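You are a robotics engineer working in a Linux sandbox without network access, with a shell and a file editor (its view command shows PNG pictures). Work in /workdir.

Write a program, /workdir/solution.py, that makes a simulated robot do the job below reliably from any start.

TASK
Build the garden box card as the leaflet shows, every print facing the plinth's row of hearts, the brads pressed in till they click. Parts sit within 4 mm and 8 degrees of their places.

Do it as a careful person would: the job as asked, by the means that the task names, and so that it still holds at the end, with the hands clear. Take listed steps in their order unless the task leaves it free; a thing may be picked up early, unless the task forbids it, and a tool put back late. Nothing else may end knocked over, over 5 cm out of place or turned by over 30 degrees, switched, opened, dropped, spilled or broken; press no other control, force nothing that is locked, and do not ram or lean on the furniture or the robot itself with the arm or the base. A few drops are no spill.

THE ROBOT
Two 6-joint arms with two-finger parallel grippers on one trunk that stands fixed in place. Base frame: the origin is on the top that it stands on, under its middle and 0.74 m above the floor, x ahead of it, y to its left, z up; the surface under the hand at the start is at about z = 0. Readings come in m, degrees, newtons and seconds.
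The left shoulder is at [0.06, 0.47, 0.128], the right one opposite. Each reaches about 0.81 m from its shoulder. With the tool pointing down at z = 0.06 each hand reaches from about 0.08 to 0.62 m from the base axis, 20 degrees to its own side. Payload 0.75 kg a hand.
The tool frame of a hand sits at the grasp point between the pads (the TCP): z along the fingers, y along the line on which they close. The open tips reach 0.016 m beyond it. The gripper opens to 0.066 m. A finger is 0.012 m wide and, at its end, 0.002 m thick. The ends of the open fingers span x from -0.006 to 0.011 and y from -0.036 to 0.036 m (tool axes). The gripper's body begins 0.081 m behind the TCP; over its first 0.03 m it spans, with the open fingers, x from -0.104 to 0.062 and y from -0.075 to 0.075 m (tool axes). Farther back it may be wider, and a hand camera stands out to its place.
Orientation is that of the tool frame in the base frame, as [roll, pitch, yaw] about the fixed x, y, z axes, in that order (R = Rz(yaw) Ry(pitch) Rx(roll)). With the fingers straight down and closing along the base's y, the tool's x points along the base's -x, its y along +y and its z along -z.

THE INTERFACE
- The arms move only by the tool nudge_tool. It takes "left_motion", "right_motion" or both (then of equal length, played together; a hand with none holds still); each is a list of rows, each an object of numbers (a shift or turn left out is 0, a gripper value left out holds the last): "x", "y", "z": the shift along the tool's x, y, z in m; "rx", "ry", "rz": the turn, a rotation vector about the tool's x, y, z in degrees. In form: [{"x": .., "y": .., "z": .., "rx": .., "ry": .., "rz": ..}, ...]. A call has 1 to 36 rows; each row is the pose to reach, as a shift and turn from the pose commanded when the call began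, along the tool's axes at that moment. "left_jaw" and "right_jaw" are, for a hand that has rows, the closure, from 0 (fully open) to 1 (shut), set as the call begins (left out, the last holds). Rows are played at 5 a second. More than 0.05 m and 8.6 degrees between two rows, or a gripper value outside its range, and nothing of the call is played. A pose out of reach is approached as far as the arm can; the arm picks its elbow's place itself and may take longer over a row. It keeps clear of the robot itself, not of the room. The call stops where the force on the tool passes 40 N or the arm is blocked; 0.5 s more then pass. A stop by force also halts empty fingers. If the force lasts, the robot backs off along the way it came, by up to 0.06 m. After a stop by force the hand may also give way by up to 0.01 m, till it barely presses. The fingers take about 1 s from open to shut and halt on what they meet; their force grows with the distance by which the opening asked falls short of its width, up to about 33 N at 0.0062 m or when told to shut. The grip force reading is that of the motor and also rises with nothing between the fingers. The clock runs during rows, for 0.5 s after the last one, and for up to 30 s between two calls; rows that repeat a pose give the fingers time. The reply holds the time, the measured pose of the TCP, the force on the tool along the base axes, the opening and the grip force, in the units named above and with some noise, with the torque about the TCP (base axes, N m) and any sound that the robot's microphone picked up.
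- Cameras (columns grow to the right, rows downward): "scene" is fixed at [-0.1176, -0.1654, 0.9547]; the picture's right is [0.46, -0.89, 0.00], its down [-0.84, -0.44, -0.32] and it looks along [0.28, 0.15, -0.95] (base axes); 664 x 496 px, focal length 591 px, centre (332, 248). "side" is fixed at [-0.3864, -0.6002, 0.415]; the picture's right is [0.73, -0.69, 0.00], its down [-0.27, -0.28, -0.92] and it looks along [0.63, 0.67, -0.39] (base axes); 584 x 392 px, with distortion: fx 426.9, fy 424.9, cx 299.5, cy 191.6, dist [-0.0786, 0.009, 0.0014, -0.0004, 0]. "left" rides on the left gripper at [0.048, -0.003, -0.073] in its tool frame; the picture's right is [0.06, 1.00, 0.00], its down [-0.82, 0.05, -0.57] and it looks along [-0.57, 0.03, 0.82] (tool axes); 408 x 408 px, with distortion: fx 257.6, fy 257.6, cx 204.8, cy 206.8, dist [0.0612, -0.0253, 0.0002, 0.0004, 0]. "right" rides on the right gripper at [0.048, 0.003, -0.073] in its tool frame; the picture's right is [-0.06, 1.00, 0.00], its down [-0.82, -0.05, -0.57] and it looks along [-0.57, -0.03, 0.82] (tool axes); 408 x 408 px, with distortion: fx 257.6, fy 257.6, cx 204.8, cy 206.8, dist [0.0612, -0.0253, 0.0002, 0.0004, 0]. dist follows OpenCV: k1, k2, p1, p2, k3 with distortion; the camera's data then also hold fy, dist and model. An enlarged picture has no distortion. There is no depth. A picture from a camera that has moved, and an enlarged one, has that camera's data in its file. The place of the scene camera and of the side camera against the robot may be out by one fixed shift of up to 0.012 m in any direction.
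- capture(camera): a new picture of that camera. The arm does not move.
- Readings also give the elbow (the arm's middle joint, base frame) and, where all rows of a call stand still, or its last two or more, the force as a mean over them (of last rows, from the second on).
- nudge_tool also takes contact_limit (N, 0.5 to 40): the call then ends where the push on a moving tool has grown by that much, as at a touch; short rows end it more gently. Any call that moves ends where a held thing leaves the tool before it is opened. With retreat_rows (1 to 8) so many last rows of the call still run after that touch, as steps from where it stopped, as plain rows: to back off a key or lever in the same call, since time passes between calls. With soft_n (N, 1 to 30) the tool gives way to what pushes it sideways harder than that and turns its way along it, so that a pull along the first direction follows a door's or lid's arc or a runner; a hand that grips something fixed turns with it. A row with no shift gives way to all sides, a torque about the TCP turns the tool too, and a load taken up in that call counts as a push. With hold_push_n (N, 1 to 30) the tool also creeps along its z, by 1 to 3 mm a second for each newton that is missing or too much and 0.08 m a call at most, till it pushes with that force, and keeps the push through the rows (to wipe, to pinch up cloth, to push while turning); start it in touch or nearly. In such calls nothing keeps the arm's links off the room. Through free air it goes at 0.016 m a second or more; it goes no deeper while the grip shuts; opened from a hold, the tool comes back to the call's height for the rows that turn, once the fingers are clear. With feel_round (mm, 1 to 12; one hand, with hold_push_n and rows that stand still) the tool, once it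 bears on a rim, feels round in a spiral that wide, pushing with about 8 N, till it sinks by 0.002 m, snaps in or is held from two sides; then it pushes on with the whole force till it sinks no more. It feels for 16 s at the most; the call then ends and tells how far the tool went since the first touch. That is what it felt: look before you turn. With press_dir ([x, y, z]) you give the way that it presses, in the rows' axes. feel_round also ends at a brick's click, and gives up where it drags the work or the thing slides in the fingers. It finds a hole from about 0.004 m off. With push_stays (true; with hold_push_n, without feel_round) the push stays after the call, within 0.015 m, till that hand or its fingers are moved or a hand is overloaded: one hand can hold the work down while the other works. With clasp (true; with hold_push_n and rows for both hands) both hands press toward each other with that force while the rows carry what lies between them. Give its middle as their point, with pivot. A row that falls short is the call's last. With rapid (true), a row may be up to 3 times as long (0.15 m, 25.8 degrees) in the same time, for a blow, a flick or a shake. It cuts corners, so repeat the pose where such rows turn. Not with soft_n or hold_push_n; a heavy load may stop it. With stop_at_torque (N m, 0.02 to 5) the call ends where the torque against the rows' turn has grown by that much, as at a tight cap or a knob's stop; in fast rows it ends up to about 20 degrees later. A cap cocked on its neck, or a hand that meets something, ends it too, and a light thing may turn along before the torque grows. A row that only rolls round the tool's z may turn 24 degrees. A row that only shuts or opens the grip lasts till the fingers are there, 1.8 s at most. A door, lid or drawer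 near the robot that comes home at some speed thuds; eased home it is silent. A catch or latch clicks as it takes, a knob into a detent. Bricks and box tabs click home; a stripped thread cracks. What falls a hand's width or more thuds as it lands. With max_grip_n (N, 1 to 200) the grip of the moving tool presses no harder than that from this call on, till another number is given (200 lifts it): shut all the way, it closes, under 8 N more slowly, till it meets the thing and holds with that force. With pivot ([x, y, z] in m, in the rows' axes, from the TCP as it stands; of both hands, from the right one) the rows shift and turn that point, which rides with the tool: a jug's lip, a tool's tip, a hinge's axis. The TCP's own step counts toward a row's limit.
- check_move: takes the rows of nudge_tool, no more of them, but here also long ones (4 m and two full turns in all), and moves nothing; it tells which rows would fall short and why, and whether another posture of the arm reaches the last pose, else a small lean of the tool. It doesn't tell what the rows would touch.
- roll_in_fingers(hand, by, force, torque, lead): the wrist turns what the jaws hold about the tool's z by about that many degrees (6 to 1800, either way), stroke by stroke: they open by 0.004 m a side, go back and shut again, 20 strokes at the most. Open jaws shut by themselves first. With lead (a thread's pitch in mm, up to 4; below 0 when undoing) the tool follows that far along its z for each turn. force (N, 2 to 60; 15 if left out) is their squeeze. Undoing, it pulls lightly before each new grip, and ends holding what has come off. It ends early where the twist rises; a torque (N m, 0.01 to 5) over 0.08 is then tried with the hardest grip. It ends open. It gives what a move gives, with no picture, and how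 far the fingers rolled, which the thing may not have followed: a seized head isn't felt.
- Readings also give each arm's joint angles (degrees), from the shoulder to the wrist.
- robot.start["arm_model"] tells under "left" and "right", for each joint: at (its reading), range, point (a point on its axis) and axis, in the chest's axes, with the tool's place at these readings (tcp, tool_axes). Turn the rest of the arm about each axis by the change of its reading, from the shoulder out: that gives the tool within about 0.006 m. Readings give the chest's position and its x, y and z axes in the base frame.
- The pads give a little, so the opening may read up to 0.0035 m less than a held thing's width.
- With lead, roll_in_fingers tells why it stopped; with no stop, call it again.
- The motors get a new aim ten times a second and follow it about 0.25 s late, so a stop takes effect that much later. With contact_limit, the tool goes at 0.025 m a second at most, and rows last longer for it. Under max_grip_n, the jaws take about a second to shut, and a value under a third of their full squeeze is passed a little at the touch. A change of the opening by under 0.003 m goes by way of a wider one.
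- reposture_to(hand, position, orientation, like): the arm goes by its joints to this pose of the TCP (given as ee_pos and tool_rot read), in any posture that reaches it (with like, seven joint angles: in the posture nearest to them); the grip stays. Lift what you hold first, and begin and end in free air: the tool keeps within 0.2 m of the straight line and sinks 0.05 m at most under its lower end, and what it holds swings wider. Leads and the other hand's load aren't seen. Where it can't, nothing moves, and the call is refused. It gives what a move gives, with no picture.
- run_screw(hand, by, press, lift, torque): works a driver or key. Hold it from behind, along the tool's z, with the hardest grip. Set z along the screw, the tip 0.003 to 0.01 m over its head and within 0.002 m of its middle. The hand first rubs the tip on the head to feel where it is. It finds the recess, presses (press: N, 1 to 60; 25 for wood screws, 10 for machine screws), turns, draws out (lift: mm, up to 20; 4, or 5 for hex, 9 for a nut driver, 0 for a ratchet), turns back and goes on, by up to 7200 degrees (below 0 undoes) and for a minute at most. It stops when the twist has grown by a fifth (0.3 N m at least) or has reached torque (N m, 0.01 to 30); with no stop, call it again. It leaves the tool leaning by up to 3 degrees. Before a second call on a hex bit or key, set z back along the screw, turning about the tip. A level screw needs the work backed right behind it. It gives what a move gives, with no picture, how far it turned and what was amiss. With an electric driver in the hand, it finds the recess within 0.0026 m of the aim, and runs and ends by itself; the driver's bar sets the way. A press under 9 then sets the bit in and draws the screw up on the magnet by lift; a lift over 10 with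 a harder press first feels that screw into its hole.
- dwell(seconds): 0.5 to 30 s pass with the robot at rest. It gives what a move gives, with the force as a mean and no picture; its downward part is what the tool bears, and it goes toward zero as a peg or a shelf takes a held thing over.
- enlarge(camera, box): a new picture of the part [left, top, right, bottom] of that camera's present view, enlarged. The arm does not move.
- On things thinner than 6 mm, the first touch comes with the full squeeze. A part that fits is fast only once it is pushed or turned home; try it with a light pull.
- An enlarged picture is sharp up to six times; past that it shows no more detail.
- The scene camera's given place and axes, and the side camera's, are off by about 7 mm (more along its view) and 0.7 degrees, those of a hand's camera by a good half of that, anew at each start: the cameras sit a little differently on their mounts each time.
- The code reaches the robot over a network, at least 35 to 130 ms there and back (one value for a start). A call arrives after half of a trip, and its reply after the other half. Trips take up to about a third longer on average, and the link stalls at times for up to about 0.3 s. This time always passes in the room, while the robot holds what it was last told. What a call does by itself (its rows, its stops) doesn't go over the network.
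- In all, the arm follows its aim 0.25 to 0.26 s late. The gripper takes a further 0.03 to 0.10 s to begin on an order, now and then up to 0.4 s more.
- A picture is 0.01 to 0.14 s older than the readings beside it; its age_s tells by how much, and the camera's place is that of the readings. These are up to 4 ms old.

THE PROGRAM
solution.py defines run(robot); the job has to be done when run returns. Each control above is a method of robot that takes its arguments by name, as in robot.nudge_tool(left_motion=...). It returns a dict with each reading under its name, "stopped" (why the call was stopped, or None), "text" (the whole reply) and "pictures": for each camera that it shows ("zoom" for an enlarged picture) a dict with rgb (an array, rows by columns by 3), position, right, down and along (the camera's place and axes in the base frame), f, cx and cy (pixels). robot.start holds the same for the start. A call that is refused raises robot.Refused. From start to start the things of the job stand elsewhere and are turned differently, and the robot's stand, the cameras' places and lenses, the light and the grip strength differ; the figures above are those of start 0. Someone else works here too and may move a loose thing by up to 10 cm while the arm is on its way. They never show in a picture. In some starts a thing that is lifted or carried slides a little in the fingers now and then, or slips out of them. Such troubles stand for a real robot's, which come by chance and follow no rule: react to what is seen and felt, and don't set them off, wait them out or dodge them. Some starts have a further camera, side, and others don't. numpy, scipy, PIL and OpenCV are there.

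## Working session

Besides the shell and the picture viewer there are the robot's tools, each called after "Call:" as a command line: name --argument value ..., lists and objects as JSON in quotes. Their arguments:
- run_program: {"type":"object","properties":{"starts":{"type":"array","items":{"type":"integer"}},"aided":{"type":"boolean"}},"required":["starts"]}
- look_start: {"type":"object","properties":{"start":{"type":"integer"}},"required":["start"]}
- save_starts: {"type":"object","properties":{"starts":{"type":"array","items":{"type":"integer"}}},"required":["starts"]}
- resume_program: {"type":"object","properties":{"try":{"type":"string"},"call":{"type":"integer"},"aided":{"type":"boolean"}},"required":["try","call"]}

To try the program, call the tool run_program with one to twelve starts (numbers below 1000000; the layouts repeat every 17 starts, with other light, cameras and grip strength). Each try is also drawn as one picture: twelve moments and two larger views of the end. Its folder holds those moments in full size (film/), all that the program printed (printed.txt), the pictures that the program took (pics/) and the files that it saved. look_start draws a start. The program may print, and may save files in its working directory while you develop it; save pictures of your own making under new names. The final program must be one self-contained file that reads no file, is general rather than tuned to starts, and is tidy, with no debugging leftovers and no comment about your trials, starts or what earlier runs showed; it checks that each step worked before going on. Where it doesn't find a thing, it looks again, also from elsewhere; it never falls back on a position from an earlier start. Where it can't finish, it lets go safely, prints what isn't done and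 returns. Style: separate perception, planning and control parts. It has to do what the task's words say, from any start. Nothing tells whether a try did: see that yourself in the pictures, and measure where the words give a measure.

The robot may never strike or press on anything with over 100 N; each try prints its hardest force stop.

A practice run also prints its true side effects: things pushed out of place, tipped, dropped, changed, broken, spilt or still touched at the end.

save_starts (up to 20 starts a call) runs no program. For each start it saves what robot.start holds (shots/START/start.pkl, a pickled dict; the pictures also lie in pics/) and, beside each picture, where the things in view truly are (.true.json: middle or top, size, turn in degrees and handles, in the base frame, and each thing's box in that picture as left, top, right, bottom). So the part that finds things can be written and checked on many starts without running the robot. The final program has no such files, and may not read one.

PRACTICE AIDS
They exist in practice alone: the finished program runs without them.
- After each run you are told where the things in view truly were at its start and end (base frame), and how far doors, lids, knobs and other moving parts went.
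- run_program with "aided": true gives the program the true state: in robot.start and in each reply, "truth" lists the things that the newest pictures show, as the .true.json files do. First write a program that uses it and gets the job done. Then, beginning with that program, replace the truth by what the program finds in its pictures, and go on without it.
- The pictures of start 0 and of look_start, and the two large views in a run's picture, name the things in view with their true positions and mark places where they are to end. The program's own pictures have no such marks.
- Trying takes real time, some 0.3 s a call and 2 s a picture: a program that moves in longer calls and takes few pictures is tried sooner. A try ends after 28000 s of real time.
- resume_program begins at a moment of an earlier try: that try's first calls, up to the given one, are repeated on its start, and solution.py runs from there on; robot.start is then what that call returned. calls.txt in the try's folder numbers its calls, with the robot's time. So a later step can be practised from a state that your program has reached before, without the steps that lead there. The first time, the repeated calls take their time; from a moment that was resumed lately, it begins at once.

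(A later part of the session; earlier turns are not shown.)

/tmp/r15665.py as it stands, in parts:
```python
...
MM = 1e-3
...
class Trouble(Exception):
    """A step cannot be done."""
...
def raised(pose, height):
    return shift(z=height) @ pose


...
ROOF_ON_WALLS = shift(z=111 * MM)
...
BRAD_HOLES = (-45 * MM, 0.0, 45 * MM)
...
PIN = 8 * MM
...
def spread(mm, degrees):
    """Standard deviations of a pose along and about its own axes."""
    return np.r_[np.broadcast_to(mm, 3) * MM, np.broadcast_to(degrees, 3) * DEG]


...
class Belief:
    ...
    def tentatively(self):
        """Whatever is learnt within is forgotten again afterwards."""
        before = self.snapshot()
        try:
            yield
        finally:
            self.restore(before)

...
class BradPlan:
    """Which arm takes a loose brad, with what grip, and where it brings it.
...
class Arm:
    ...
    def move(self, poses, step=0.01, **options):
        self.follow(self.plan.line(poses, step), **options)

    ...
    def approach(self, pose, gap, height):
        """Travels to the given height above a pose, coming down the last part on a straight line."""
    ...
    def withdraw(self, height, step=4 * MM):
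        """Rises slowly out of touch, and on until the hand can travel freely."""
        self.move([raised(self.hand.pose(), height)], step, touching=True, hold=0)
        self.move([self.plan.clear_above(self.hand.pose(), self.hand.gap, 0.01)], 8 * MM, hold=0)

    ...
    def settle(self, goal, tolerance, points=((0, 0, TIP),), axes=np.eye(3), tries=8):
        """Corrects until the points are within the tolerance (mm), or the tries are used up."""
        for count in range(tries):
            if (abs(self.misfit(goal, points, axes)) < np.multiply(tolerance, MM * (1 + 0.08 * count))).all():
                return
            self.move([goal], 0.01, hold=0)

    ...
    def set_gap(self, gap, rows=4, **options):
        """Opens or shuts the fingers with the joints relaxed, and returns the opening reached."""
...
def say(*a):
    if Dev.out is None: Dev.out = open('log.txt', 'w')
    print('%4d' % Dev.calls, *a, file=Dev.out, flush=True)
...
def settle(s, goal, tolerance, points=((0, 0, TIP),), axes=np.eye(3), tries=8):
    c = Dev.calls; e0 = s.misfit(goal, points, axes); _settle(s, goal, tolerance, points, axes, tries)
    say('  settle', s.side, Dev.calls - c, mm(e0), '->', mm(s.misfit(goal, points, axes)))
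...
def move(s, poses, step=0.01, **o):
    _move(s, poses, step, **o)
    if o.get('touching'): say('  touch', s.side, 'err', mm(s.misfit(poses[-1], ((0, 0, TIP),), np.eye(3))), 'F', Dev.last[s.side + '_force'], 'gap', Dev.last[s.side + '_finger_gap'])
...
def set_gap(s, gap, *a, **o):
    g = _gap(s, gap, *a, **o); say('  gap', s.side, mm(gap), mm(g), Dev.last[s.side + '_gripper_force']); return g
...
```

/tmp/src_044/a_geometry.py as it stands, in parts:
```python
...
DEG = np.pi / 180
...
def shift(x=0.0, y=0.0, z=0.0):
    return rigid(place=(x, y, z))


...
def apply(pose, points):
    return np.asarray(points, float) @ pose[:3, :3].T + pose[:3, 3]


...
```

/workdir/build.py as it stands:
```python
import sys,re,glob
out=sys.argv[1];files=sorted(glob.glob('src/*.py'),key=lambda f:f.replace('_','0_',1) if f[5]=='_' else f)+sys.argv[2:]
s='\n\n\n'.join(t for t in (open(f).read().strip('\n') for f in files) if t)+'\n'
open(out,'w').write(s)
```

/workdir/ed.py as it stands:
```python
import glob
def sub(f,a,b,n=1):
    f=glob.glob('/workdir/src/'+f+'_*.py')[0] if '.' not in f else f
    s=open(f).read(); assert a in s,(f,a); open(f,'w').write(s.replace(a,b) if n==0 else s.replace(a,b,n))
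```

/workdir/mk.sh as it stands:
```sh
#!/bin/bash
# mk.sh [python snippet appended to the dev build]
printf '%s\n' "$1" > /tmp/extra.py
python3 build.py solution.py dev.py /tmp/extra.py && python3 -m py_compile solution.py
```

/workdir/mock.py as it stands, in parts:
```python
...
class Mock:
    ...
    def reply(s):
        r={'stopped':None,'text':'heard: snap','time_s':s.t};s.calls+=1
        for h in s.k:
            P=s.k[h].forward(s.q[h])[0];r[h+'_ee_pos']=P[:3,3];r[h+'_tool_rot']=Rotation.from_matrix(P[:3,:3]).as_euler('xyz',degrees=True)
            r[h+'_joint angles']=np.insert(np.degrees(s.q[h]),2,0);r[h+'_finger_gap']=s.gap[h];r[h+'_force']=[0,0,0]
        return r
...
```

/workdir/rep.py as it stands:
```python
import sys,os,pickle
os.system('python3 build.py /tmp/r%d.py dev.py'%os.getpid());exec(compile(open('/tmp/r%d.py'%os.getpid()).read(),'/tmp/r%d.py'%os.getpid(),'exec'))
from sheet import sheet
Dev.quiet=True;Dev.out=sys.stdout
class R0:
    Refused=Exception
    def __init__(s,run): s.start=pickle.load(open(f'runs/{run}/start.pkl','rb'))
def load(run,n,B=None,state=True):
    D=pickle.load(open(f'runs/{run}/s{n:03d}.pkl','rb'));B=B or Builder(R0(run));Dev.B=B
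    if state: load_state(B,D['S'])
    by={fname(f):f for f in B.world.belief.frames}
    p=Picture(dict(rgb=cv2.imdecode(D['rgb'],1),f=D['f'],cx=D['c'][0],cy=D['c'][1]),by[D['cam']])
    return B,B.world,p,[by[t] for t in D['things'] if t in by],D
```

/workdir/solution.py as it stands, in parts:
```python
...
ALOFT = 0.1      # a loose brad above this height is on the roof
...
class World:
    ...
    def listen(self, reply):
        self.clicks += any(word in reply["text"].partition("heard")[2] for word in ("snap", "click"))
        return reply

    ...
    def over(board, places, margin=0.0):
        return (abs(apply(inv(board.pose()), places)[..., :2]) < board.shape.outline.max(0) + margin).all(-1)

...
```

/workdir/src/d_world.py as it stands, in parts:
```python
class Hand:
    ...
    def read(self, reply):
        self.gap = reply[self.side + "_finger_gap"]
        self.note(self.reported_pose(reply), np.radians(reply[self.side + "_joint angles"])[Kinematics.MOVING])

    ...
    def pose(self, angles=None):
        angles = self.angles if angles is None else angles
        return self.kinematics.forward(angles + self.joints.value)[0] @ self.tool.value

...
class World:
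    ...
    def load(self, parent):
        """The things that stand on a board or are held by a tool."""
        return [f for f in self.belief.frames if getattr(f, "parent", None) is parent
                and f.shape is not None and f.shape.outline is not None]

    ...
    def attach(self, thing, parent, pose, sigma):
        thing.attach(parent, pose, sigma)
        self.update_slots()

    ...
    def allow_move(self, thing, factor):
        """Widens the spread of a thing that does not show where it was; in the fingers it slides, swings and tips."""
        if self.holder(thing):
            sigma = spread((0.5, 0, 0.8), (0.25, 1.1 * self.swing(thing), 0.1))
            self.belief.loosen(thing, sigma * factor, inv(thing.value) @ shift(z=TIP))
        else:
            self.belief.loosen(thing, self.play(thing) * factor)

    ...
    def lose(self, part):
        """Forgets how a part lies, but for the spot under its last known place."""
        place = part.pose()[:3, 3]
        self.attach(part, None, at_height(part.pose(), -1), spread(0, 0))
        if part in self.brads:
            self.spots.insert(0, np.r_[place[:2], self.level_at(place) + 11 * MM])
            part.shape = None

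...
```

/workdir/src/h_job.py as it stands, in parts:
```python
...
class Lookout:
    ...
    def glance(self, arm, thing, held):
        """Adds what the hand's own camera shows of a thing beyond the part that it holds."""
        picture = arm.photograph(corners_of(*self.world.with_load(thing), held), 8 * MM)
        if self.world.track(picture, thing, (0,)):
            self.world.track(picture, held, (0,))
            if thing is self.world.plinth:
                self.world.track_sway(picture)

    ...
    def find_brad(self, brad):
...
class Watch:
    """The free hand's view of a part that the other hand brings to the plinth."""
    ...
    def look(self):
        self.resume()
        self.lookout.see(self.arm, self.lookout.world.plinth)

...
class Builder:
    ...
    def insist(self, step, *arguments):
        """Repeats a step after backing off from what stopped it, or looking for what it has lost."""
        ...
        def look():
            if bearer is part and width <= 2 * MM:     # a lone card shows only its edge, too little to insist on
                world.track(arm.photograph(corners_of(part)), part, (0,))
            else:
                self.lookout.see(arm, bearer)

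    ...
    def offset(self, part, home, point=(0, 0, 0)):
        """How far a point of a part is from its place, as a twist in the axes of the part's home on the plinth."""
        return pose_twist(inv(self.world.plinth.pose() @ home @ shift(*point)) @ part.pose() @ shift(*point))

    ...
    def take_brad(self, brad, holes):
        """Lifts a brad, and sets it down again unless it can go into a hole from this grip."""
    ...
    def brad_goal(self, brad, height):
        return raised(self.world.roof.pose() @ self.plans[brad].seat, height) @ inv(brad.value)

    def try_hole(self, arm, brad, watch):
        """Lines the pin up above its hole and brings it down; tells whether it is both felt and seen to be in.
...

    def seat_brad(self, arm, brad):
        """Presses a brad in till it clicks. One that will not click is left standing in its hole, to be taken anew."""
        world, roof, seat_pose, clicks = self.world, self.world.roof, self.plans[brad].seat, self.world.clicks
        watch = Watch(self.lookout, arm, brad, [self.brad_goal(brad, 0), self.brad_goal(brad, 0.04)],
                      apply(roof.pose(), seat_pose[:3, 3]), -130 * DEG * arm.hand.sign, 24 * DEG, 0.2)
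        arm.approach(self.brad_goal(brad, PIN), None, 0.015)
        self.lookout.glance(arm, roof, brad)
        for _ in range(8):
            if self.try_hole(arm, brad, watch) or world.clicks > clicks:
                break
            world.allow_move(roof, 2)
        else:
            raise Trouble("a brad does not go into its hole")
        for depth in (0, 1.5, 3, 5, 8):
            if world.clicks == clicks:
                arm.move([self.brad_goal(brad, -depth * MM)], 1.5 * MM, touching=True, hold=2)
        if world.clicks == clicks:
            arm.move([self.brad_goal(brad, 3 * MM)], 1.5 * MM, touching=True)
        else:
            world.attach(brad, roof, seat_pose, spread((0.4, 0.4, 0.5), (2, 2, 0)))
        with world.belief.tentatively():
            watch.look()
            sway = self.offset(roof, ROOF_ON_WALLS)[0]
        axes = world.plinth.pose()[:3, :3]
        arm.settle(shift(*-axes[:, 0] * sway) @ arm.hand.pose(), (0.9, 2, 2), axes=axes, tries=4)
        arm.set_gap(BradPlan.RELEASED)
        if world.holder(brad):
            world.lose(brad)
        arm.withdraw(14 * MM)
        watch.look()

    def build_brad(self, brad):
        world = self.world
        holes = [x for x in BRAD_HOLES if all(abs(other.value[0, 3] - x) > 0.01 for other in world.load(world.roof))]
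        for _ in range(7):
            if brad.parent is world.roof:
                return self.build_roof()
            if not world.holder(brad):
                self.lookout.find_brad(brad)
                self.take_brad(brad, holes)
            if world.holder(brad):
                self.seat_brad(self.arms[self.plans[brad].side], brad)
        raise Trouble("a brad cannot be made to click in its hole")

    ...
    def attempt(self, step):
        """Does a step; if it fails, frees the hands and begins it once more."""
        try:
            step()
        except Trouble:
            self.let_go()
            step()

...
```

```bash
cd /workdir; cat > /tmp/drill.py <<'E'
RESUME=('/workdir/runs/034_start90','ck_brad_3.pkl','low')
def STEPS(B):
    W=B.world;brad=W.brads[2]
    def low():
        holes=[x for x in BRAD_HOLES if all(abs(o.value[0,3]-x)>.01 for o in W.load(W.roof))]
        B.lookout.find_brad(brad)
        real=B.close_on
        B.close_on=lambda arm,goal,width:real(arm,raised(goal,-2.8*MM),width)
        B.take_brad(brad,holes)
        del B.close_on
        B.seat_brad(B.arms[B.plans[brad].side],brad)
        say('SEATED',brad.parent is W.roof)
    def finish():
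        def bad(*a):
            del B.try_hole
            say('DRILL trouble');raise Trouble('drill')
        B.try_hole=bad
        B.attempt(lambda:B.insist(B.build_brad,brad))
    yield 'low',low
    yield 'finish',finish
    yield 'check',lambda:B.insist(B.check_all)
E
./mk.sh "$(cat /tmp/drill.py)"
```

```text
(no output)
```

Call:
resume_program --try "034_start90" --call 636

```text
start 90: the program ran to its end; ended at 1132 s after 50 calls; force stops 0; side effects: none; picture: runs/046_start90/film.png
truly, at the start (base frame, m): slotted plinth middle [0.149, 0.048, 0.009], turned -74.0 degrees; sky panel middle [0.17, 0.265, 0.065], turned -90.0 degrees; tree cut-out middle [0.244, -0.263, 0.057], turned -89.0 degrees; cloud cut-out middle [0.245, -0.333, 0.058], turned -89.0 degrees; sun cut-out middle [0.243, -0.193, 0.062], turned -89.0 degrees; hill strip middle [0.129, 0.265, 0.038], turned -90.0 degrees; pink flower cut-out middle [0.191, -0.29, 0.041], turned -89.0 degrees; orange flower cut-out middle [0.191, -0.342, 0.044], turned -89.0 degrees; butterfly cut-out middle [0.19, -0.238, 0.047], turned -89.0 degrees; red flower cut-out middle [0.189, -0.186, 0.039], turned -89.0 degrees; meadow strip middle [0.087, 0.265, 0.028], turned -90.0 degrees; hello banner middle [0.045, 0.265, 0.022], turned -90.0 degrees; dotted side wall middle [0.213, 0.265, 0.071], turned -90.0 degrees; dotted side wall middle [0.255, 0.265, 0.071], turned -90.0 degrees; roof strip middle [0.104, -0.265, 0.03], turned -89.0 degrees; pink brad middle [0.298, -0.195, 0.009], turned -168.0 degrees
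truly, at the end (base frame, m): slotted plinth middle [0.18, 0.059, 0.009], turned -91.0 degrees; sky panel middle [0.235, 0.058, 0.063], turned -91.0 degrees; tree cut-out middle [0.212, 0.102, 0.055], turned -91.0 degrees; cloud cut-out middle [0.213, 0.059, 0.056], turned -91.0 degrees; sun cut-out middle [0.212, 0.014, 0.06], turned -91.0 degrees; hill strip middle [0.191, 0.059, 0.036], turned -91.0 degrees; pink flower cut-out middle [0.17, 0.11, 0.039], turned -91.0 degrees; orange flower cut-out middle [0.17, 0.076, 0.042], turned -91.0 degrees; butterfly cut-out middle [0.169, 0.043, 0.045], turned -91.0 degrees; red flower cut-out middle [0.168, 0.009, 0.037], turned -91.0 degrees; meadow strip middle [0.147, 0.06, 0.026], turned -91.0 degrees; hello banner middle [0.125, 0.061, 0.02], turned -91.0 degrees; dotted side wall middle [0.182, 0.133, 0.069], turned 179.0 degrees; dotted side wall middle [0.178, -0.014, 0.069], turned 179.0 degrees; roof strip middle [0.179, 0.06, 0.128], turned -91.0 degrees; pink brad middle [0.179, 0.06, 0.131], turned -53.0 degrees
end 686 1132 195
```

```bash
cd /workdir; grep -E "==|DRILL|SEATED|sight|bradplan|SOUND|LOST|Traceback|Error|STOPPED|spots|offset roof" runs/046_start90/log.txt | cut -c1-190
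```

```text
 636 == low sim 0 real 0
 639   sight right [183.2 -429.4 11.0] {0: (0, 0.966), 44: (70, 0.934), 90: (130, 0.887), 180: (0, 0.842)}
 641   sight right [183.2 -429.4 11.0] {0: (0, 0.962), 44: (240, 0.929), 180: (0, 0.865), 90: (240, 0.789)}
 641   bradplan right grip [ 0.57 -0.   -0.82] [ 0. -1.  0.] at [195.3 -429.4 7.1] axis [-0. -0.  1.] hole -45 spin 119 0.5s
 673 SOUND heard: snap
 674   offset roof [-1.8 -0.8 -0.1 0.2 -0.1 -0.1]
 675 SOUND heard: pop
 680 SEATED True
 680 == finish sim 1110 real 163
 680   offset roof [0.5 -0.8 -0.2 0.2 -0.1 -0.3]
 680 == check sim 1110 real 163
 686   offset roof [-0.4 -1.1 -0.1 0.6 0.1 0.0]
```

```bash
cd /workdir; sed -n '/ 66[0-9] /,$p' runs/046_start90/log.txt | cut -c1-170 | head -60; cat runs/0*/log.txt | grep SOUND | sed 's/.*SOUND//' | sort | uniq -c; grep -l "SOUND.*pop" runs/*/log.txt; grep -n "def listen" -A8 src/d_world.py; grep -n clicks src/*.py
```

```text
 661   see 14 left -> roof OK roo84:0.94 bra15:0.93 bra23:0.87 rel [0.0 -0.4 -0.5 -0.1 0.1 0.0] own [-0.0 -0.0 0.0 -0.0 0.0 0.0] 0.4s
 661   see 15 left -> brad 3 OK bra37:0.97 rel [-1.0 -0.1 2.0 0.2 2.0 0.0] own [-0.5 0.0 1.7 0.2 2.1 -0.0] 0.1s
 667   settle right 6 [1.9 -1.8 3.4] -> [0.3 0.3 0.4]
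 668   touch right err [0.3 0.4 0.3] F [-0.3, 1.5, 0.7] gap 0.0164
 669   see 16 left -> roof OK roo62:0.97 rel [0.8 0.2 0.0 -0.0 0.0 0.1] own [0.8 0.2 0.0 -0.0 0.0 0.0] 0.4s
 669   see 17 left -> brad 3 OK bra24:0.88 rel [-1.0 0.0 -1.4 -0.0 2.9 0.0] own [-0.9 0.0 -1.4 -0.0 2.9 0.0] 0.1s
 670   touch right err [0.6 1.7 1.8] F [-0.6, 3.7, 6.2] gap 0.0164
 671   touch right err [0.4 1.0 3.1] F [-0.1, 1.1, 7.8] gap 0.0164
 672   touch right err [0.4 3.3 4.7] F [-0.1, 5.0, 9.5] gap 0.0164
 673 SOUND heard: snap
 673   touch right err [0.7 2.4 6.7] F [-0.1, 0.1, 8.0] gap 0.0164
 674   see 18 left -> plinth OK pli42:1.00 ban76:0.97 mea66:0.74 hil25:0.72 sky87:0.86 lef168:0.88 rig72:0.94 red104:0.79 but105:0.89 ora13:0.77 roo61:1.00 bra1:1.00 rel 
 674   see 19 left -> left wall OK lef168:0.93 rel [0.0 -0.0 -0.1 0.5 0.0 -0.0] own [0.0 0.0 -0.0 0.5 0.0 -0.0] 0.1s
 674   see 20 left -> right wall OK rig74:0.96 rel [0.0 0.0 0.0 -1.1 0.0 0.0] own [0.0 -0.0 0.0 -1.1 0.0 0.0] 0.1s
 674   see 21 left -> roof OK roo61:1.00 bra3:1.00 rel [-1.8 0.0 0.0 0.0 0.0 0.0] own [-1.8 0.0 0.0 0.0 0.0 0.0] 0.1s
 674   offset roof [-1.8 -0.8 -0.1 0.2 -0.1 -0.1]
 675 SOUND heard: pop
 676   settle right 2 [-1.8 -0.0 -0.0] -> [0.3 0.0 0.2]
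 677   gap right [25.0] [25.4] 0.0
 678   touch right err [0.8 -1.3 -3.6] F [-0.1, 0.1, -2.0] gap 0.0254
 680   see 22 left -> plinth OK pli42:1.00 ban76:0.97 mea67:0.82 hil24:0.79 sky98:0.97 lef172:0.90 rig99:0.92 red104:0.80 but102:0.92 ora10:0.80 roo132:0.91 bra94:0.96 br
 680   see 23 left -> left wall OK lef172:0.95 rel [-0.0 -0.0 -0.0 -0.3 -0.0 -0.0] own [-0.0 0.0 -0.0 -0.3 -0.0 -0.0] 0.1s
 680   see 24 left -> right wall OK rig99:0.93 rel [0.0 0.0 0.0 -0.7 0.0 -0.0] own [0.0 -0.0 0.0 -0.7 0.0 -0.0] 0.1s
 680   see 25 left -> roof OK roo127:0.93 bra94:0.94 bra76:0.97 bra94:0.96 rel [0.4 -0.0 0.0 0.0 -0.0 -0.0] own [0.5 -0.0 -0.0 0.0 -0.0 -0.0] 0.2s
 680 SEATED True
 680   state plinth [181.9 58.9 17.8] -90.8 left [-2.   0.3  0.2  3.7  1.3  2.4] [0.1 0.6 -0.5 -0.0 0.1 0.1] right [ 0.7  0.   0.1 -0.7 -1.4 -6. ] [-0.5 -0.0 -0.2 0.0 -0.
 680 == finish sim 1110 real 163
 680   offset roof [0.5 -0.8 -0.2 0.2 -0.1 -0.3]
 680   roof [0.5 -0.4 -0.3 0.5 -1.3 -0.1] tabs [0.5 0.1 -1.9 -0.0]
 680   state plinth [181.9 58.9 17.8] -90.8 left [-2.   0.3  0.2  3.7  1.3  2.4] [0.1 0.6 -0.5 -0.0 0.1 0.1] right [ 0.7  0.   0.1 -0.7 -1.4 -6. ] [-0.5 -0.0 -0.2 0.0 -0.
 680 == check sim 1110 real 163
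 683   see 26 left -> plinth OK pli53:1.00 ban88:0.97 mea110:0.79 hil57:0.84 sky85:0.98 lef180:0.84 rig114:0.85 red115:0.90 but153:0.93 pin21:0.90 ora130:0.92 sun55:0.78 
 683   see 27 left -> left wall OK lef181:0.85 rel [0.0 0.0 -0.0 -0.0 -0.0 -0.0] own [0.0 0.0 -0.0 -0.0 -0.0 -0.0] 0.1s
 683   see 28 left -> right wall OK rig114:0.93 rel [0.2 -0.2 0.3 -0.6 0.1 0.1] own [0.2 -0.2 0.3 -0.6 0.1 0.1] 0.1s
 683   see 29 left -> roof OK roo139:0.92 bra94:0.84 bra76:0.99 bra84:0.94 rel [-0.0 0.0 -0.0 0.0 -0.0 -0.0] own [-0.0 0.0 -0.0 0.0 -0.0 -0.0] 0.2s
 686   see 30 right -> plinth OK pli52:1.00 ban90:0.67 mea110:0.68 hil30:0.73 sky77:0.97 lef101:0.79 rig180:0.78 red20:0.80 but152:0.84 pin113:0.68 ora120:0.78 tre67:0.81
 686   see 31 right -> left wall OK lef101:0.78 rel [-0.1 -0.0 -0.0 -0.0 0.0 -0.0] own [-0.0 0.0 -0.0 -0.0 0.0 -0.0] 0.1s
 686   see 32 right -> right wall OK rig180:0.78 rel [0.0 -0.0 -0.0 -0.2 0.0 -0.0] own [-0.0 0.0 -0.0 -0.2 0.0 -0.0] 0.1s
 686   see 33 right -> roof OK roo132:0.92 bra94:0.81 bra89:0.81 bra94:0.81 rel [-0.4 0.0 -0.0 0.1 -0.0 0.0] own [-0.4 0.0 -0.0 0.1 -0.0 0.0] 0.2s
 686   offset banner [-0.4 0.3 -0.0 0.3 -0.2 -0.1]
 686   offset meadow [-0.1 -0.1 0.6 -0.9 -0.1 0.2]
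 686   offset hill [0.2 -0.7 0.3 -0.5 -0.2 0.1]
 686   offset sky [-0.5 -1.3 0.5 -0.1 -0.3 0.1]
 686   offset left wall [-0.2 -0.7 -0.3 -0.0 0.1 -0.1]
 686   offset right wall [0.2 -0.7 -0.0 -0.2 0.2 0.0]
 686   offset red flower [-0.7 0.6 0.4 -0.2 -0.8 0.2]
 686   offset butterfly [-0.1 -0.2 0.1 -0.0 -0.2 -0.0]
 686   offset pink flower [0.4 -0.3 0.0 0.5 0.1 -0.4]
 686   offset orange flower [0.6 -0.5 -0.1 0.1 -0.2 0.1]
 686   offset sun [0.3 0.1 0.1 0.1 0.3 -0.1]
 686   offset tree [0.0 0.1 0.1 2.3 -0.0 0.1]
 686   offset cloud [-0.3 -0.4 -0.1 0.1 0.1 0.0]
 686   offset roof [-0.4 -1.1 -0.1 0.6 0.1 0.0]
 686   state plinth [181.9 59.0 17.8] -90.8 left [-2.   0.3  0.2  3.7  1.3  2.4] [-0.0 0.0 0.0 -0.0 -0.0 0.0] right [ 0.6  0.   0.  -0.7 -1.4 -6. ] [-0.4 0.0 -0.2 -0.0 -0
      2  heard: pop
    152  heard: snap
     12  heard: thud
      1  heard: thud, thud
runs/026_start40/log.txt
runs/046_start90/log.txt
89:    def listen(self, reply):
90-        self.clicks += any(word in reply["text"].partition("heard")[2] for word in ("snap", "click"))
91-        return reply
92-
93-    def load(self, parent):
94-        """The things that stand on a board or are held by a tool."""
95-        return [f for f in self.belief.frames if getattr(f, "parent", None) is parent
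96-                and f.shape is not None and f.shape.outline is not None]
97-
src/d_world.py:86:        self.clicks = 0          # how many have been heard
src/d_world.py:90:        self.clicks += any(word in reply["text"].partition("heard")[2] for word in ("snap", "click"))
src/h_job.py:617:        """Presses a brad in till it clicks. One that will not click is left standing in its hole, to be taken anew."""
src/h_job.py:618:        world, roof, seat_pose, clicks = self.world, self.world.roof, self.plans[brad].seat, self.world.clicks
src/h_job.py:624:            if self.try_hole(arm, brad, watch) or world.clicks > clicks:
src/h_job.py:630:            if world.clicks == clicks:
src/h_job.py:632:        if world.clicks == clicks:
```

```bash
cd /workdir; grep -n -B16 -A10 "heard: pop" runs/026_start40/log.txt | cut -c1-150; cat runs/026_start40/printed.txt | tail -3; grep -n "SOUND" runs/026_start40/log.txt
```

```text
769- 734   see 327 left -> roof OK roo62:0.77 bra53:0.36 bra9:0.33 rel [-0.1 0.2 0.1 -0.1 -0.0 -0.0] own [-0.1 0.1 -0.0 -0.0 -0.0 -0.0] 0.3s
770- 734   see 328 left -> roof FAIL roo60:0.80 bra52:0.38 bra11:0.45 rel [-0.0 0.0 -0.0 0.0 0.0 0.0] own [-0.0 0.0 0.0 -0.0 -0.0 -0.0] 0.1s
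771- 734   see 329 left -> roof FAIL roo60:0.80 bra52:0.48 bra11:0.55 rel [-0.0 0.0 -0.0 0.0 0.0 0.0] own [-0.0 0.0 0.0 -0.0 -0.0 -0.0] 0.1s
772- 734   see 330 left -> brad 3 OK bra25:0.56 rel [-0.6 -0.0 3.4 0.0 -4.6 0.0] own [-0.6 0.0 3.2 0.0 -4.6 0.0] 0.1s
773- 734   see 331 left -> brad 3 OK bra28:1.00 rel [0.1 0.0 4.0 -0.0 4.3 -0.0] own [0.1 0.0 3.9 -0.0 4.3 -0.0] 0.1s
774- 737   settle right 3 [-1.5 -1.5 4.0] -> [0.2 -0.4 0.7]
775- 738   touch right err [0.4 -0.6 0.9] F [-0.1, -0.3, 0.7] gap 0.0163
776- 739   see 332 left -> roof OK roo38:0.79 bra55:0.62 rel [0.7 0.3 0.0 0.0 0.0 -0.2] own [0.7 0.4 0.0 0.0 0.0 -0.2] 0.3s
777- 739   see 333 left -> brad 3 OK bra20:0.95 rel [-0.1 0.0 -0.4 0.1 -0.7 0.1] own [-0.1 0.0 -0.3 0.1 -0.7 0.1] 0.1s
778- 740 SOUND heard: snap
779- 740   touch right err [-0.9 -0.5 1.2] F [-1.7, 3.3, 1.0] gap 0.0161
780- 741   see 334 left -> plinth OK pli14:1.00 ban39:0.87 mea75:0.63 hil59:0.64 sky96:0.84 lef122:0.44 rig104:0.75 red115:0.80 but152:0.78 pin19:0.74
781- 741   see 335 left -> left wall OK lef122:0.79 rel [-0.0 0.0 0.0 -0.7 -0.0 0.0] own [-0.0 0.0 0.0 -0.7 0.0 0.0] 0.1s
782- 741   see 336 left -> right wall OK rig102:0.82 rel [0.0 -0.0 0.0 0.6 0.0 0.0] own [0.0 -0.0 0.0 0.6 0.0 0.0] 0.1s
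783- 741   see 337 left -> roof OK roo80:0.93 bra74:1.00 bra5:1.00 rel [2.4 0.0 0.0 0.0 -0.0 0.1] own [2.4 0.0 -0.0 0.0 -0.0 0.1] 0.2s
784- 741   offset roof [2.4 0.2 0.1 0.4 0.0 -0.4]
785: 742 SOUND heard: pop
786- 742   settle right 1 [2.4 0.0 0.0] -> [-0.1 -0.0 0.6]
787- 743   gap right [25.0] [25.0] 0.0
788- 744   touch right err [-0.2 -0.9 -1.3] F [-0.3, 0.7, -2.7] gap 0.025
789- 746   see 338 left -> plinth OK pli14:0.93 ban39:0.87 mea75:0.61 hil57:0.70 sky98:0.87 lef123:0.15 rig132:0.67 red115:0.79 but152:0.82 pin16:0.88
790- 746   see 339 left -> left wall OK lef118:0.77 rel [-0.0 0.0 0.0 1.9 -0.0 0.0] own [-0.0 0.0 0.0 1.9 0.0 0.0] 0.1s
791- 746   see 340 left -> right wall OK rig131:0.76 rel [0.0 -0.0 0.0 -1.5 -0.0 -0.0] own [0.0 -0.0 0.0 -1.5 -0.0 -0.0] 0.1s
792- 746   see 341 left -> roof OK roo136:0.88 bra74:0.95 bra31:0.97 bra94:0.81 rel [-2.4 -0.0 0.0 0.0 -0.0 0.0] own [-2.4 0.0 -0.0 0.0 -0.0 0.0] 0.1s
793- 746   offset roof [-2.4 0.1 0.1 0.4 0.0 -0.4]
794- 746   state plinth [186.2 56.8 17.4] -89.9 left [ 2.5  0.7 -0.4 -5.4 -0.7 -3.5] [0.2 -0.2 0.8 -0.0 0.1 0.0] right [-0.4 -0.3 -0.1 -0.9  2.9  2.4]
795- 746   truth plinth [0.19, 0.057, 0.009] -89.0
FAILED checking the card out of place: sun
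FAILED checking the card Trouble('out of place: sun')
end 768 1346 1660
644: 598 SOUND heard: snap
682: 628 SOUND heard: snap
778: 740 SOUND heard: snap
785: 742 SOUND heard: pop
```

```bash
cd /workdir; PYTHONPATH=. python3 - <<'E'
from ed import sub
sub('d','''        self.clicks = 0          # how many have been heard
''','''        self.clicks = 0          # how many have been heard, less the pops of a catch letting go
''')
sub('d','''        self.clicks += any(word in reply["text"].partition("heard")[2] for word in ("snap", "click"))
''','''        sounds = reply["text"].partition("heard")[2].partition("\\n")[0]
        self.clicks += sounds.count("snap") + sounds.count("click") - sounds.count("pop")
''')
s=open('src/h_job.py').read()
a=s.index('    def seat_brad'); b=s.index('    def build_brad')
new='''    def seat_brad(self, arm, brad):
        """Presses a brad in till it clicks. One that does not, or pops loose, is left in its hole to be taken anew."""
        world, roof, seat_pose, clicks = self.world, self.world.roof, self.plans[brad].seat, self.world.clicks
        watch = Watch(self.lookout, arm, brad, [self.brad_goal(brad, 0), self.brad_goal(brad, 0.04)],
                      apply(roof.pose(), seat_pose[:3, 3]), -130 * DEG * arm.hand.sign, 24 * DEG, 0.2)
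        arm.approach(self.brad_goal(brad, PIN), None, 0.015)
        self.lookout.glance(arm, roof, brad)
        for _ in range(8):
            if self.try_hole(arm, brad, watch) or world.clicks > clicks:
                break
            world.allow_move(roof, 2)
        else:
            raise Trouble("a brad does not go into its hole")
        for height in (0, -1.5, -3, -5, -8, 3):      # ever harder, and in the end off again
            if world.clicks <= clicks:
                arm.move([self.brad_goal(brad, height * MM)], 1.5 * MM, touching=True, hold=2)
        world.attach(brad, roof, seat_pose, spread((0.4, 0.4, 0.5), (2, 2, 0)))
        try:
            self.right_roof(arm, watch)
            arm.set_gap(BradPlan.RELEASED)
            arm.withdraw(14 * MM)
        finally:
            if world.clicks <= clicks:
                world.lose(brad)
        watch.look()

    def right_roof(self, arm, watch):
        """Takes out the sway that pressing has given the roof, by the brad in the fingers, bearing down a little."""
        with self.world.belief.tentatively():
            watch.look()
            sway = self.offset(self.world.roof, ROOF_ON_WALLS)[0]
        axes = self.world.plinth.pose()[:3, :3]
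        arm.settle(shift(*axes @ (-sway, 0, -0.8 * MM)) @ arm.hand.pose(), (0.9, 2, 2), axes=axes, tries=4)

'''
open('src/h_job.py','w').write(s[:a]+new+s[b:])
E
sed -i 's/-2.8\*MM/-3.4*MM/' /tmp/drill.py; ./mk.sh "$(cat /tmp/drill.py)"; grep -n "heard" -r runs/046_start90/log.txt | head -3; grep -n "def shift" -A4 src/a_geometry.py
```

```text
32: 673 SOUND heard: snap
39: 675 SOUND heard: pop
61:def shift(x=0.0, y=0.0, z=0.0):
62-    return rigid(place=(x, y, z))
63-
64-
65-def turn(x=0.0, y=0.0, z=0.0):
```

Call:
resume_program --try "034_start90" --call 636

```text
start 90: the program ran to its end; ended at 1384 s after 147 calls; force stops 0; side effects: none; picture: runs/047_start90/film.png
truly, at the start (base frame, m): slotted plinth middle [0.149, 0.048, 0.009], turned -74.0 degrees; sky panel middle [0.17, 0.265, 0.065], turned -90.0 degrees; tree cut-out middle [0.244, -0.263, 0.057], turned -89.0 degrees; cloud cut-out middle [0.245, -0.333, 0.058], turned -89.0 degrees; sun cut-out middle [0.243, -0.193, 0.062], turned -89.0 degrees; hill strip middle [0.129, 0.265, 0.038], turned -90.0 degrees; pink flower cut-out middle [0.191, -0.29, 0.041], turned -89.0 degrees; orange flower cut-out middle [0.191, -0.342, 0.044], turned -89.0 degrees; butterfly cut-out middle [0.19, -0.238, 0.047], turned -89.0 degrees; red flower cut-out middle [0.189, -0.186, 0.039], turned -89.0 degrees; meadow strip middle [0.087, 0.265, 0.028], turned -90.0 degrees; hello banner middle [0.045, 0.265, 0.022], turned -90.0 degrees; dotted side wall middle [0.213, 0.265, 0.071], turned -90.0 degrees; dotted side wall middle [0.255, 0.265, 0.071], turned -90.0 degrees; roof strip middle [0.104, -0.265, 0.03], turned -89.0 degrees; pink brad middle [0.298, -0.195, 0.009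], turned -168.0 degrees
truly, at the end (base frame, m): slotted plinth middle [0.18, 0.059, 0.009], turned -91.0 degrees; sky panel middle [0.235, 0.058, 0.063], turned -91.0 degrees; tree cut-out middle [0.212, 0.102, 0.055], turned -91.0 degrees; cloud cut-out middle [0.213, 0.059, 0.056], turned -91.0 degrees; sun cut-out middle [0.212, 0.014, 0.06], turned -91.0 degrees; hill strip middle [0.191, 0.059, 0.036], turned -91.0 degrees; pink flower cut-out middle [0.17, 0.11, 0.039], turned -91.0 degrees; orange flower cut-out middle [0.17, 0.076, 0.042], turned -91.0 degrees; butterfly cut-out middle [0.169, 0.043, 0.045], turned -91.0 degrees; red flower cut-out middle [0.168, 0.009, 0.037], turned -91.0 degrees; meadow strip middle [0.147, 0.06, 0.026], turned -91.0 degrees; hello banner middle [0.125, 0.061, 0.02], turned -91.0 degrees; dotted side wall middle [0.182, 0.133, 0.069], turned 179.0 degrees; dotted side wall middle [0.179, -0.014, 0.069], turned 179.0 degrees; roof strip middle [0.18, 0.06, 0.128], turned -91.0 degrees; pink brad middle [0.18, 0.06, 0.131], turned -53.0 degrees
end 783 1384 621
```

```bash
cd /workdir; grep -E "==|DRILL|SEATED|sight|bradplan|SOUND|LOST|Traceback|Error|STOPPED|spots|offset roof|touch|settle" runs/047_start90/log.txt | cut -c1-170
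```

```text
 636 == low sim 0 real 0
 639   sight right [183.2 -429.4 11.0] {0: (0, 0.961), 44: (70, 0.933), 90: (130, 0.885), 180: (0, 0.84)}
 641   sight right [183.2 -429.4 11.0] {0: (0, 0.961), 44: (260, 0.929), 180: (0, 0.863), 90: (240, 0.793)}
 641   bradplan right grip [ 0.57 -0.   -0.82] [ 0. -1.  0.] at [195.3 -429.4 7.2] axis [-0. -0.  1.] hole -45 spin 119 0.5s
 646   settle right 0 [1.5 0.5 -1.4] -> [1.5 0.5 -1.4]
 647   settle right 0 [-0.4 -0.2 -0.1] -> [-0.4 -0.2 -0.1]
 650   touch right err [2.5 1.2 1.5] F [0.6, -0.5, -3.9] gap 0.0164
 658   touch right err [1.8 0.8 0.9] F [-1.4, -2.1, 0.7] gap 0.0164
 664   settle right 3 [0.7 0.3 4.9] -> [0.0 0.6 1.5]
 665   touch right err [0.1 0.4 1.4] F [1.1, 0.5, 0.9] gap 0.0164
 667   touch right err [0.4 0.3 3.0] F [-0.4, -5.9, 1.5] gap 0.0164
 668   touch right err [0.5 0.8 4.4] F [0.0, -2.7, 4.1] gap 0.0164
 669   touch right err [0.6 2.7 5.8] F [-0.2, 1.6, 7.7] gap 0.0164
 670   touch right err [0.6 3.0 7.7] F [0.0, -1.6, 7.0] gap 0.0164
 671   touch right err [0.7 4.3 10.9] F [-0.9, 3.9, 10.8] gap 0.0164
 672   touch right err [1.1 -0.1 0.5] F [-0.6, -5.0, -0.8] gap 0.0164
 673   offset roof [-0.1 -0.6 -0.2 0.2 -0.1 -0.2]
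 673   settle right 0 [-0.1 0.0 0.8] -> [-0.1 0.0 0.8]
 675   touch right err [0.9 -0.4 -1.1] F [0.6, 0.6, -1.8] gap 0.0254
 677 SEATED False
 677 == finish sim 1108 real 162
 681   sight left [181.6 104.5 28.8] {}
 684   sight left [181.6 104.5 28.8] {}
 688   sight left [181.6 104.5 28.8] {}
 692   sight left [181.6 104.5 28.8] {}
 696   sight right [181.6 104.5 28.8] {}
 699   sight right [181.6 104.5 28.8] {}
 702   sight right [181.6 104.5 28.8] {}
 706   sight right [181.6 104.5 28.8] {}
 708   spots [180.7 103.6 139.7] all 1
 711   sight left [180.7 103.6 139.7] {0: (0, 0.956), 44: (70, 0.947), 180: (0, 0.894), 90: (60, 0.889)}
 714   sight left [180.7 103.6 139.7] {0: (0, 0.953), 44: (160, 0.941), 90: (160, 0.893), 180: (0, 0.888)}
 714   bradplan left grip [ 0. -0. -1.] [ 0. -1.  0.] at [183.1 104.1 129.5] axis [-0.04  0.    1.  ] hole -45 spin 59 0.1s
 720   settle left 1 [-0.5 -0.4 -2.5] -> [0.2 0.5 -0.1]
 721   settle left 0 [-0.0 -0.5 -0.5] -> [-0.0 -0.5 -0.5]
 724   touch left err [0.1 0.7 -2.8] F [-0.6, -0.4, -2.6] gap 0.016
 730 DRILL trouble
 731   touch left err [0.7 0.0 -0.5] F [-0.4, -0.1, -2.2] gap 0.016
 736   touch left err [0.3 0.3 0.5] F [0.4, -0.6, 0.6] gap 0.016
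 738   touch left err [0.1 -0.6 -0.5] F [-0.1, -0.3, -3.1] gap 0.0241
 741   touch right err [-0.9 0.1 -1.1] F [-1.9, -1.3, -3.1] gap 0.0654
 746   sight left [60.6 93.9 11.0] {0: (0, 0.948), 44: (10, 0.908), 90: (70, 0.85), 180: (0, 0.807)}
 748   sight left [60.6 93.9 11.0] {0: (0, 0.949), 44: (80, 0.909), 90: (140, 0.854), 180: (0, 0.807)}
 748   bradplan left grip [ 0. -0. -1.] [ 0. -1.  0.] at [60.7 93.4 8.3] axis [0.   0.02 1.  ] hole -45 spin 59 0.1s
 753   settle left 0 [-0.1 0.5 -1.4] -> [-0.1 0.5 -1.4]
 754   settle left 0 [-0.7 0.5 -0.8] -> [-0.7 0.5 -0.8]
 757   touch left err [0.5 -2.9 0.6] F [0.0, -0.4, -1.8] gap 0.0161
 765   touch left err [0.9 -0.3 0.9] F [-1.0, -0.6, 1.0] gap 0.0161
 769   settle left 2 [1.3 0.3 2.8] -> [0.1 -0.6 0.7]
 770   touch left err [-0.3 0.2 0.3] F [0.1, 0.0, 2.6] gap 0.0161
 772 SOUND heard: snap
 772   touch left err [0.3 -0.6 0.6] F [-0.7, -1.5, 8.2] gap 0.0161
 773   offset roof [0.5 -0.5 -0.2 0.2 -0.0 -0.5]
 773   settle left 0 [0.5 -0.0 0.8] -> [0.5 -0.0 0.8]
 775   touch left err [0.4 -0.4 -0.6] F [0.5, -1.0, -2.5] gap 0.0251
 777   offset roof [-0.4 -0.3 -0.2 0.2 -0.0 -0.4]
 777 == check sim 1358 real 584
 783   offset roof [-0.4 -0.5 -0.3 0.6 0.0 -0.2]
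```

```bash
cd /workdir; PYTHONPATH=. python3 - <<'E'
from ed import sub
sub('d','''            top = self.roof.pose()[2, 3]
            levels.append(top * self.over(self.roof, places) * (places[..., 2] > top))
''','''            levels.append(self.roof.pose()[2, 3] * self.over(self.roof, places) * (places[..., 2] > ALOFT))
''')
E
cat > /tmp/t.py <<'E'
exec(open('rep.py').read())
B,W,p,th,D=load('045_start90',30);b=W.brads[2]
W.attach(b,W.roof,shift(-.045,0,0),spread(1,1));W.spots=[];W.lose(b);print(W.spots,b.parent,len(W.load(W.roof)))
for t in ('x\nheard: snap\nfoo pop','heard: pop','heard: snap, pop, snap\n','nothing'):
    W.listen({'text':t});print(W.clicks)
E
python3 /tmp/t.py; grep -n "level_at" src/*.py | cut -c1-150; python3 build.py solution.py; awk 'length>120' solution.py | wc -l; diff /tmp/final_044.py solution.py; grep -nE "open\(|pickle|say\(|imwrite|truth" solution.py; cp solution.py /tmp/final_048.py; rm -rf /tmp/src_048; cp -r src /tmp/src_048
```

```text
[array([0.18333754, 0.10491275, 0.13958751])] None 2
1
0
1
1
src/d2_brads.py:30:        high, low = (world.level_at(picture.on_level(middle, top + 9 * MM)[0])
src/d2_brads.py:86:        sighting = BradSighting(picture, mask, middle, world.level_at(picture.on_level(middle, spot[2])[0]))
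src/d3_fallen.py:62:        places[:, 2] = (self.world.level_at(points) - points[..., 2]).max(1) + 1 * MM
src/d_world.py:153:    def level_at(self, places):
src/d_world.py:260:            self.spots.insert(0, np.r_[place[:2], self.level_at(place) + 11 * MM])
src/d_world.py:267:        height = self.level_at(middle) + np.ptp(part.shape.heights) / 2
src/f3_brads.py:143:        ground = shift(*middle[:2], self.world.level_at(middle))
src/f3_brads.py:164:            levels = [world.level_at(corner) for corner in place + around]
src/f4_rescue.py:64:        if tool[2, 2] > -0.5 or tips[2] < planner.world.level_at(tips) - 2.5 * MM:
0
325a326
> SUNK = 6.5 * MM      # how far the pin drops into a hole of the roof by itself
820c821
<         self.clicks = 0          # how many have been heard
---
>         self.clicks = 0          # how many have been heard, less the pops of a catch letting go
824c825,826
<         self.clicks += any(word in reply["text"].partition("heard")[2] for word in ("snap", "click"))
---
>         sounds = reply["text"].partition("heard")[2].partition("\n")[0]
>         self.clicks += sounds.count("snap") + sounds.count("click") - sounds.count("pop")
890,891c892
<             top = self.roof.pose()[2, 3]
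<             levels.append(top * self.over(self.roof, places) * (places[..., 2] > top))
---
>             levels.append(self.roof.pose()[2, 3] * self.over(self.roof, places) * (places[..., 2] > ALOFT))
971,972c972,977
<         """Gives a brad the pose that explains its sightings best, if its edges are there."""
<         pose = sighting.poses[scores.argmax()]
---
>         """Gives a brad the pose that explains its sightings best, if its edges are there.
> 
>         On the roof it can be upright, which is the first of the poses, only where it stands loose in a hole.
>         """
>         aloft = int(sighting.level > ALOFT)
>         pose = sighting.poses[aloft + scores[aloft:].argmax()]
974,976c979,981
<         if sighting.level > ALOFT and pose[2, 2] > 0.99:        # upright on the roof, it stands loose in a hole
<             holes = [self.roof.pose() @ shift(x, 0, 3 * MM) for x in BRAD_HOLES]
<             pose, sigma = min(holes, key=lambda hole: norm((hole - pose)[:3, 3])), spread((0.7, 0.7, 2), (4, 4, 0))
---
>         for in_hole in (self.roof.pose() @ shift(x, 0, PIN - SUNK) for x in BRAD_HOLES if aloft):
>             if norm((in_hole - sighting.poses[0])[:3, 3]) < 3 * MM and scores[0] > scores.max() - 0.03:
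>                 pose, sigma = in_hole, spread((0.9, 0.9, 1.2), (4, 4, 0))
1064c1069,1070
<         height, aim = apply(brad_at_rest(0, 0, self.level, tilt, azimuth), 4.5 * MM * UP)[2], self.middle
---
>         level = self.level - SUNK * (tilt == UPRIGHT and self.level > ALOFT)
>         height, aim = apply(brad_at_rest(0, 0, level, tilt, azimuth), 4.5 * MM * UP)[2], self.middle
1066c1072
<             pose = brad_at_rest(*self.picture.on_level(aim, height)[0, :2], self.level, tilt, azimuth)
---
>             pose = brad_at_rest(*self.picture.on_level(aim, height)[0, :2], level, tilt, azimuth)
2810a2817
>         """Presses a brad in till it clicks. One that does not, or pops loose, is left in its hole to be taken anew."""
2822,2826c2829,2831
<         for depth in (0, 1.5, 3, 5, 8, 12, 18):
<             if world.clicks == clicks:
<                 arm.move([self.brad_goal(brad, -depth * MM)], 1.5 * MM, touching=True, hold=2)
<         if world.clicks == clicks:
<             raise Trouble("a brad does not click")
---
>         for height in (0, -1.5, -3, -5, -8, 3):      # ever harder, and in the end off again
>             if world.clicks <= clicks:
>                 arm.move([self.brad_goal(brad, height * MM)], 1.5 * MM, touching=True, hold=2)
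2828,2834c2833,2839
<         with world.belief.tentatively():
<             watch.look()
<             sway = self.offset(roof, ROOF_ON_WALLS)[0]
<         axes = world.plinth.pose()[:3, :3]
<         arm.settle(shift(*-axes[:, 0] * sway) @ arm.hand.pose(), (0.9, 2, 2), axes=axes, tries=4)
<         arm.set_gap(BradPlan.RELEASED)
<         arm.withdraw(14 * MM)
---
>         try:
>             self.right_roof(arm, watch)
>             arm.set_gap(BradPlan.RELEASED)
>             arm.withdraw(14 * MM)
>         finally:
>             if world.clicks <= clicks:
>                 world.lose(brad)
2836a2842,2849
>     def right_roof(self, arm, watch):
>         """Takes out the sway that pressing has given the roof, by the brad in the fingers, bearing down a little."""
>         with self.world.belief.tentatively():
>             watch.look()
>             sway = self.offset(self.world.roof, ROOF_ON_WALLS)[0]
>         axes = self.world.plinth.pose()[:3, :3]
>         arm.settle(shift(*axes @ (-sway, 0, -0.8 * MM)) @ arm.hand.pose(), (0.9, 2, 2), axes=axes, tries=4)
> 
2840c2853
<         for _ in range(5):
---
>         for _ in range(7):
2848c2861
<         raise Trouble("a brad cannot be brought into its hole")
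---
>         raise Trouble("a brad cannot be made to click in its hole")
2874c2887
<                 part.parent = None
---
>                 self.world.lose(part)
2881a2895,2902
>     def attempt(self, step):
>         """Does a step; if it fails, frees the hands and begins it once more."""
>         try:
>             step()
>         except Trouble:
>             self.let_go()
>             step()
> 
2902c2923
<             step()
---
>             builder.attempt(step)
```

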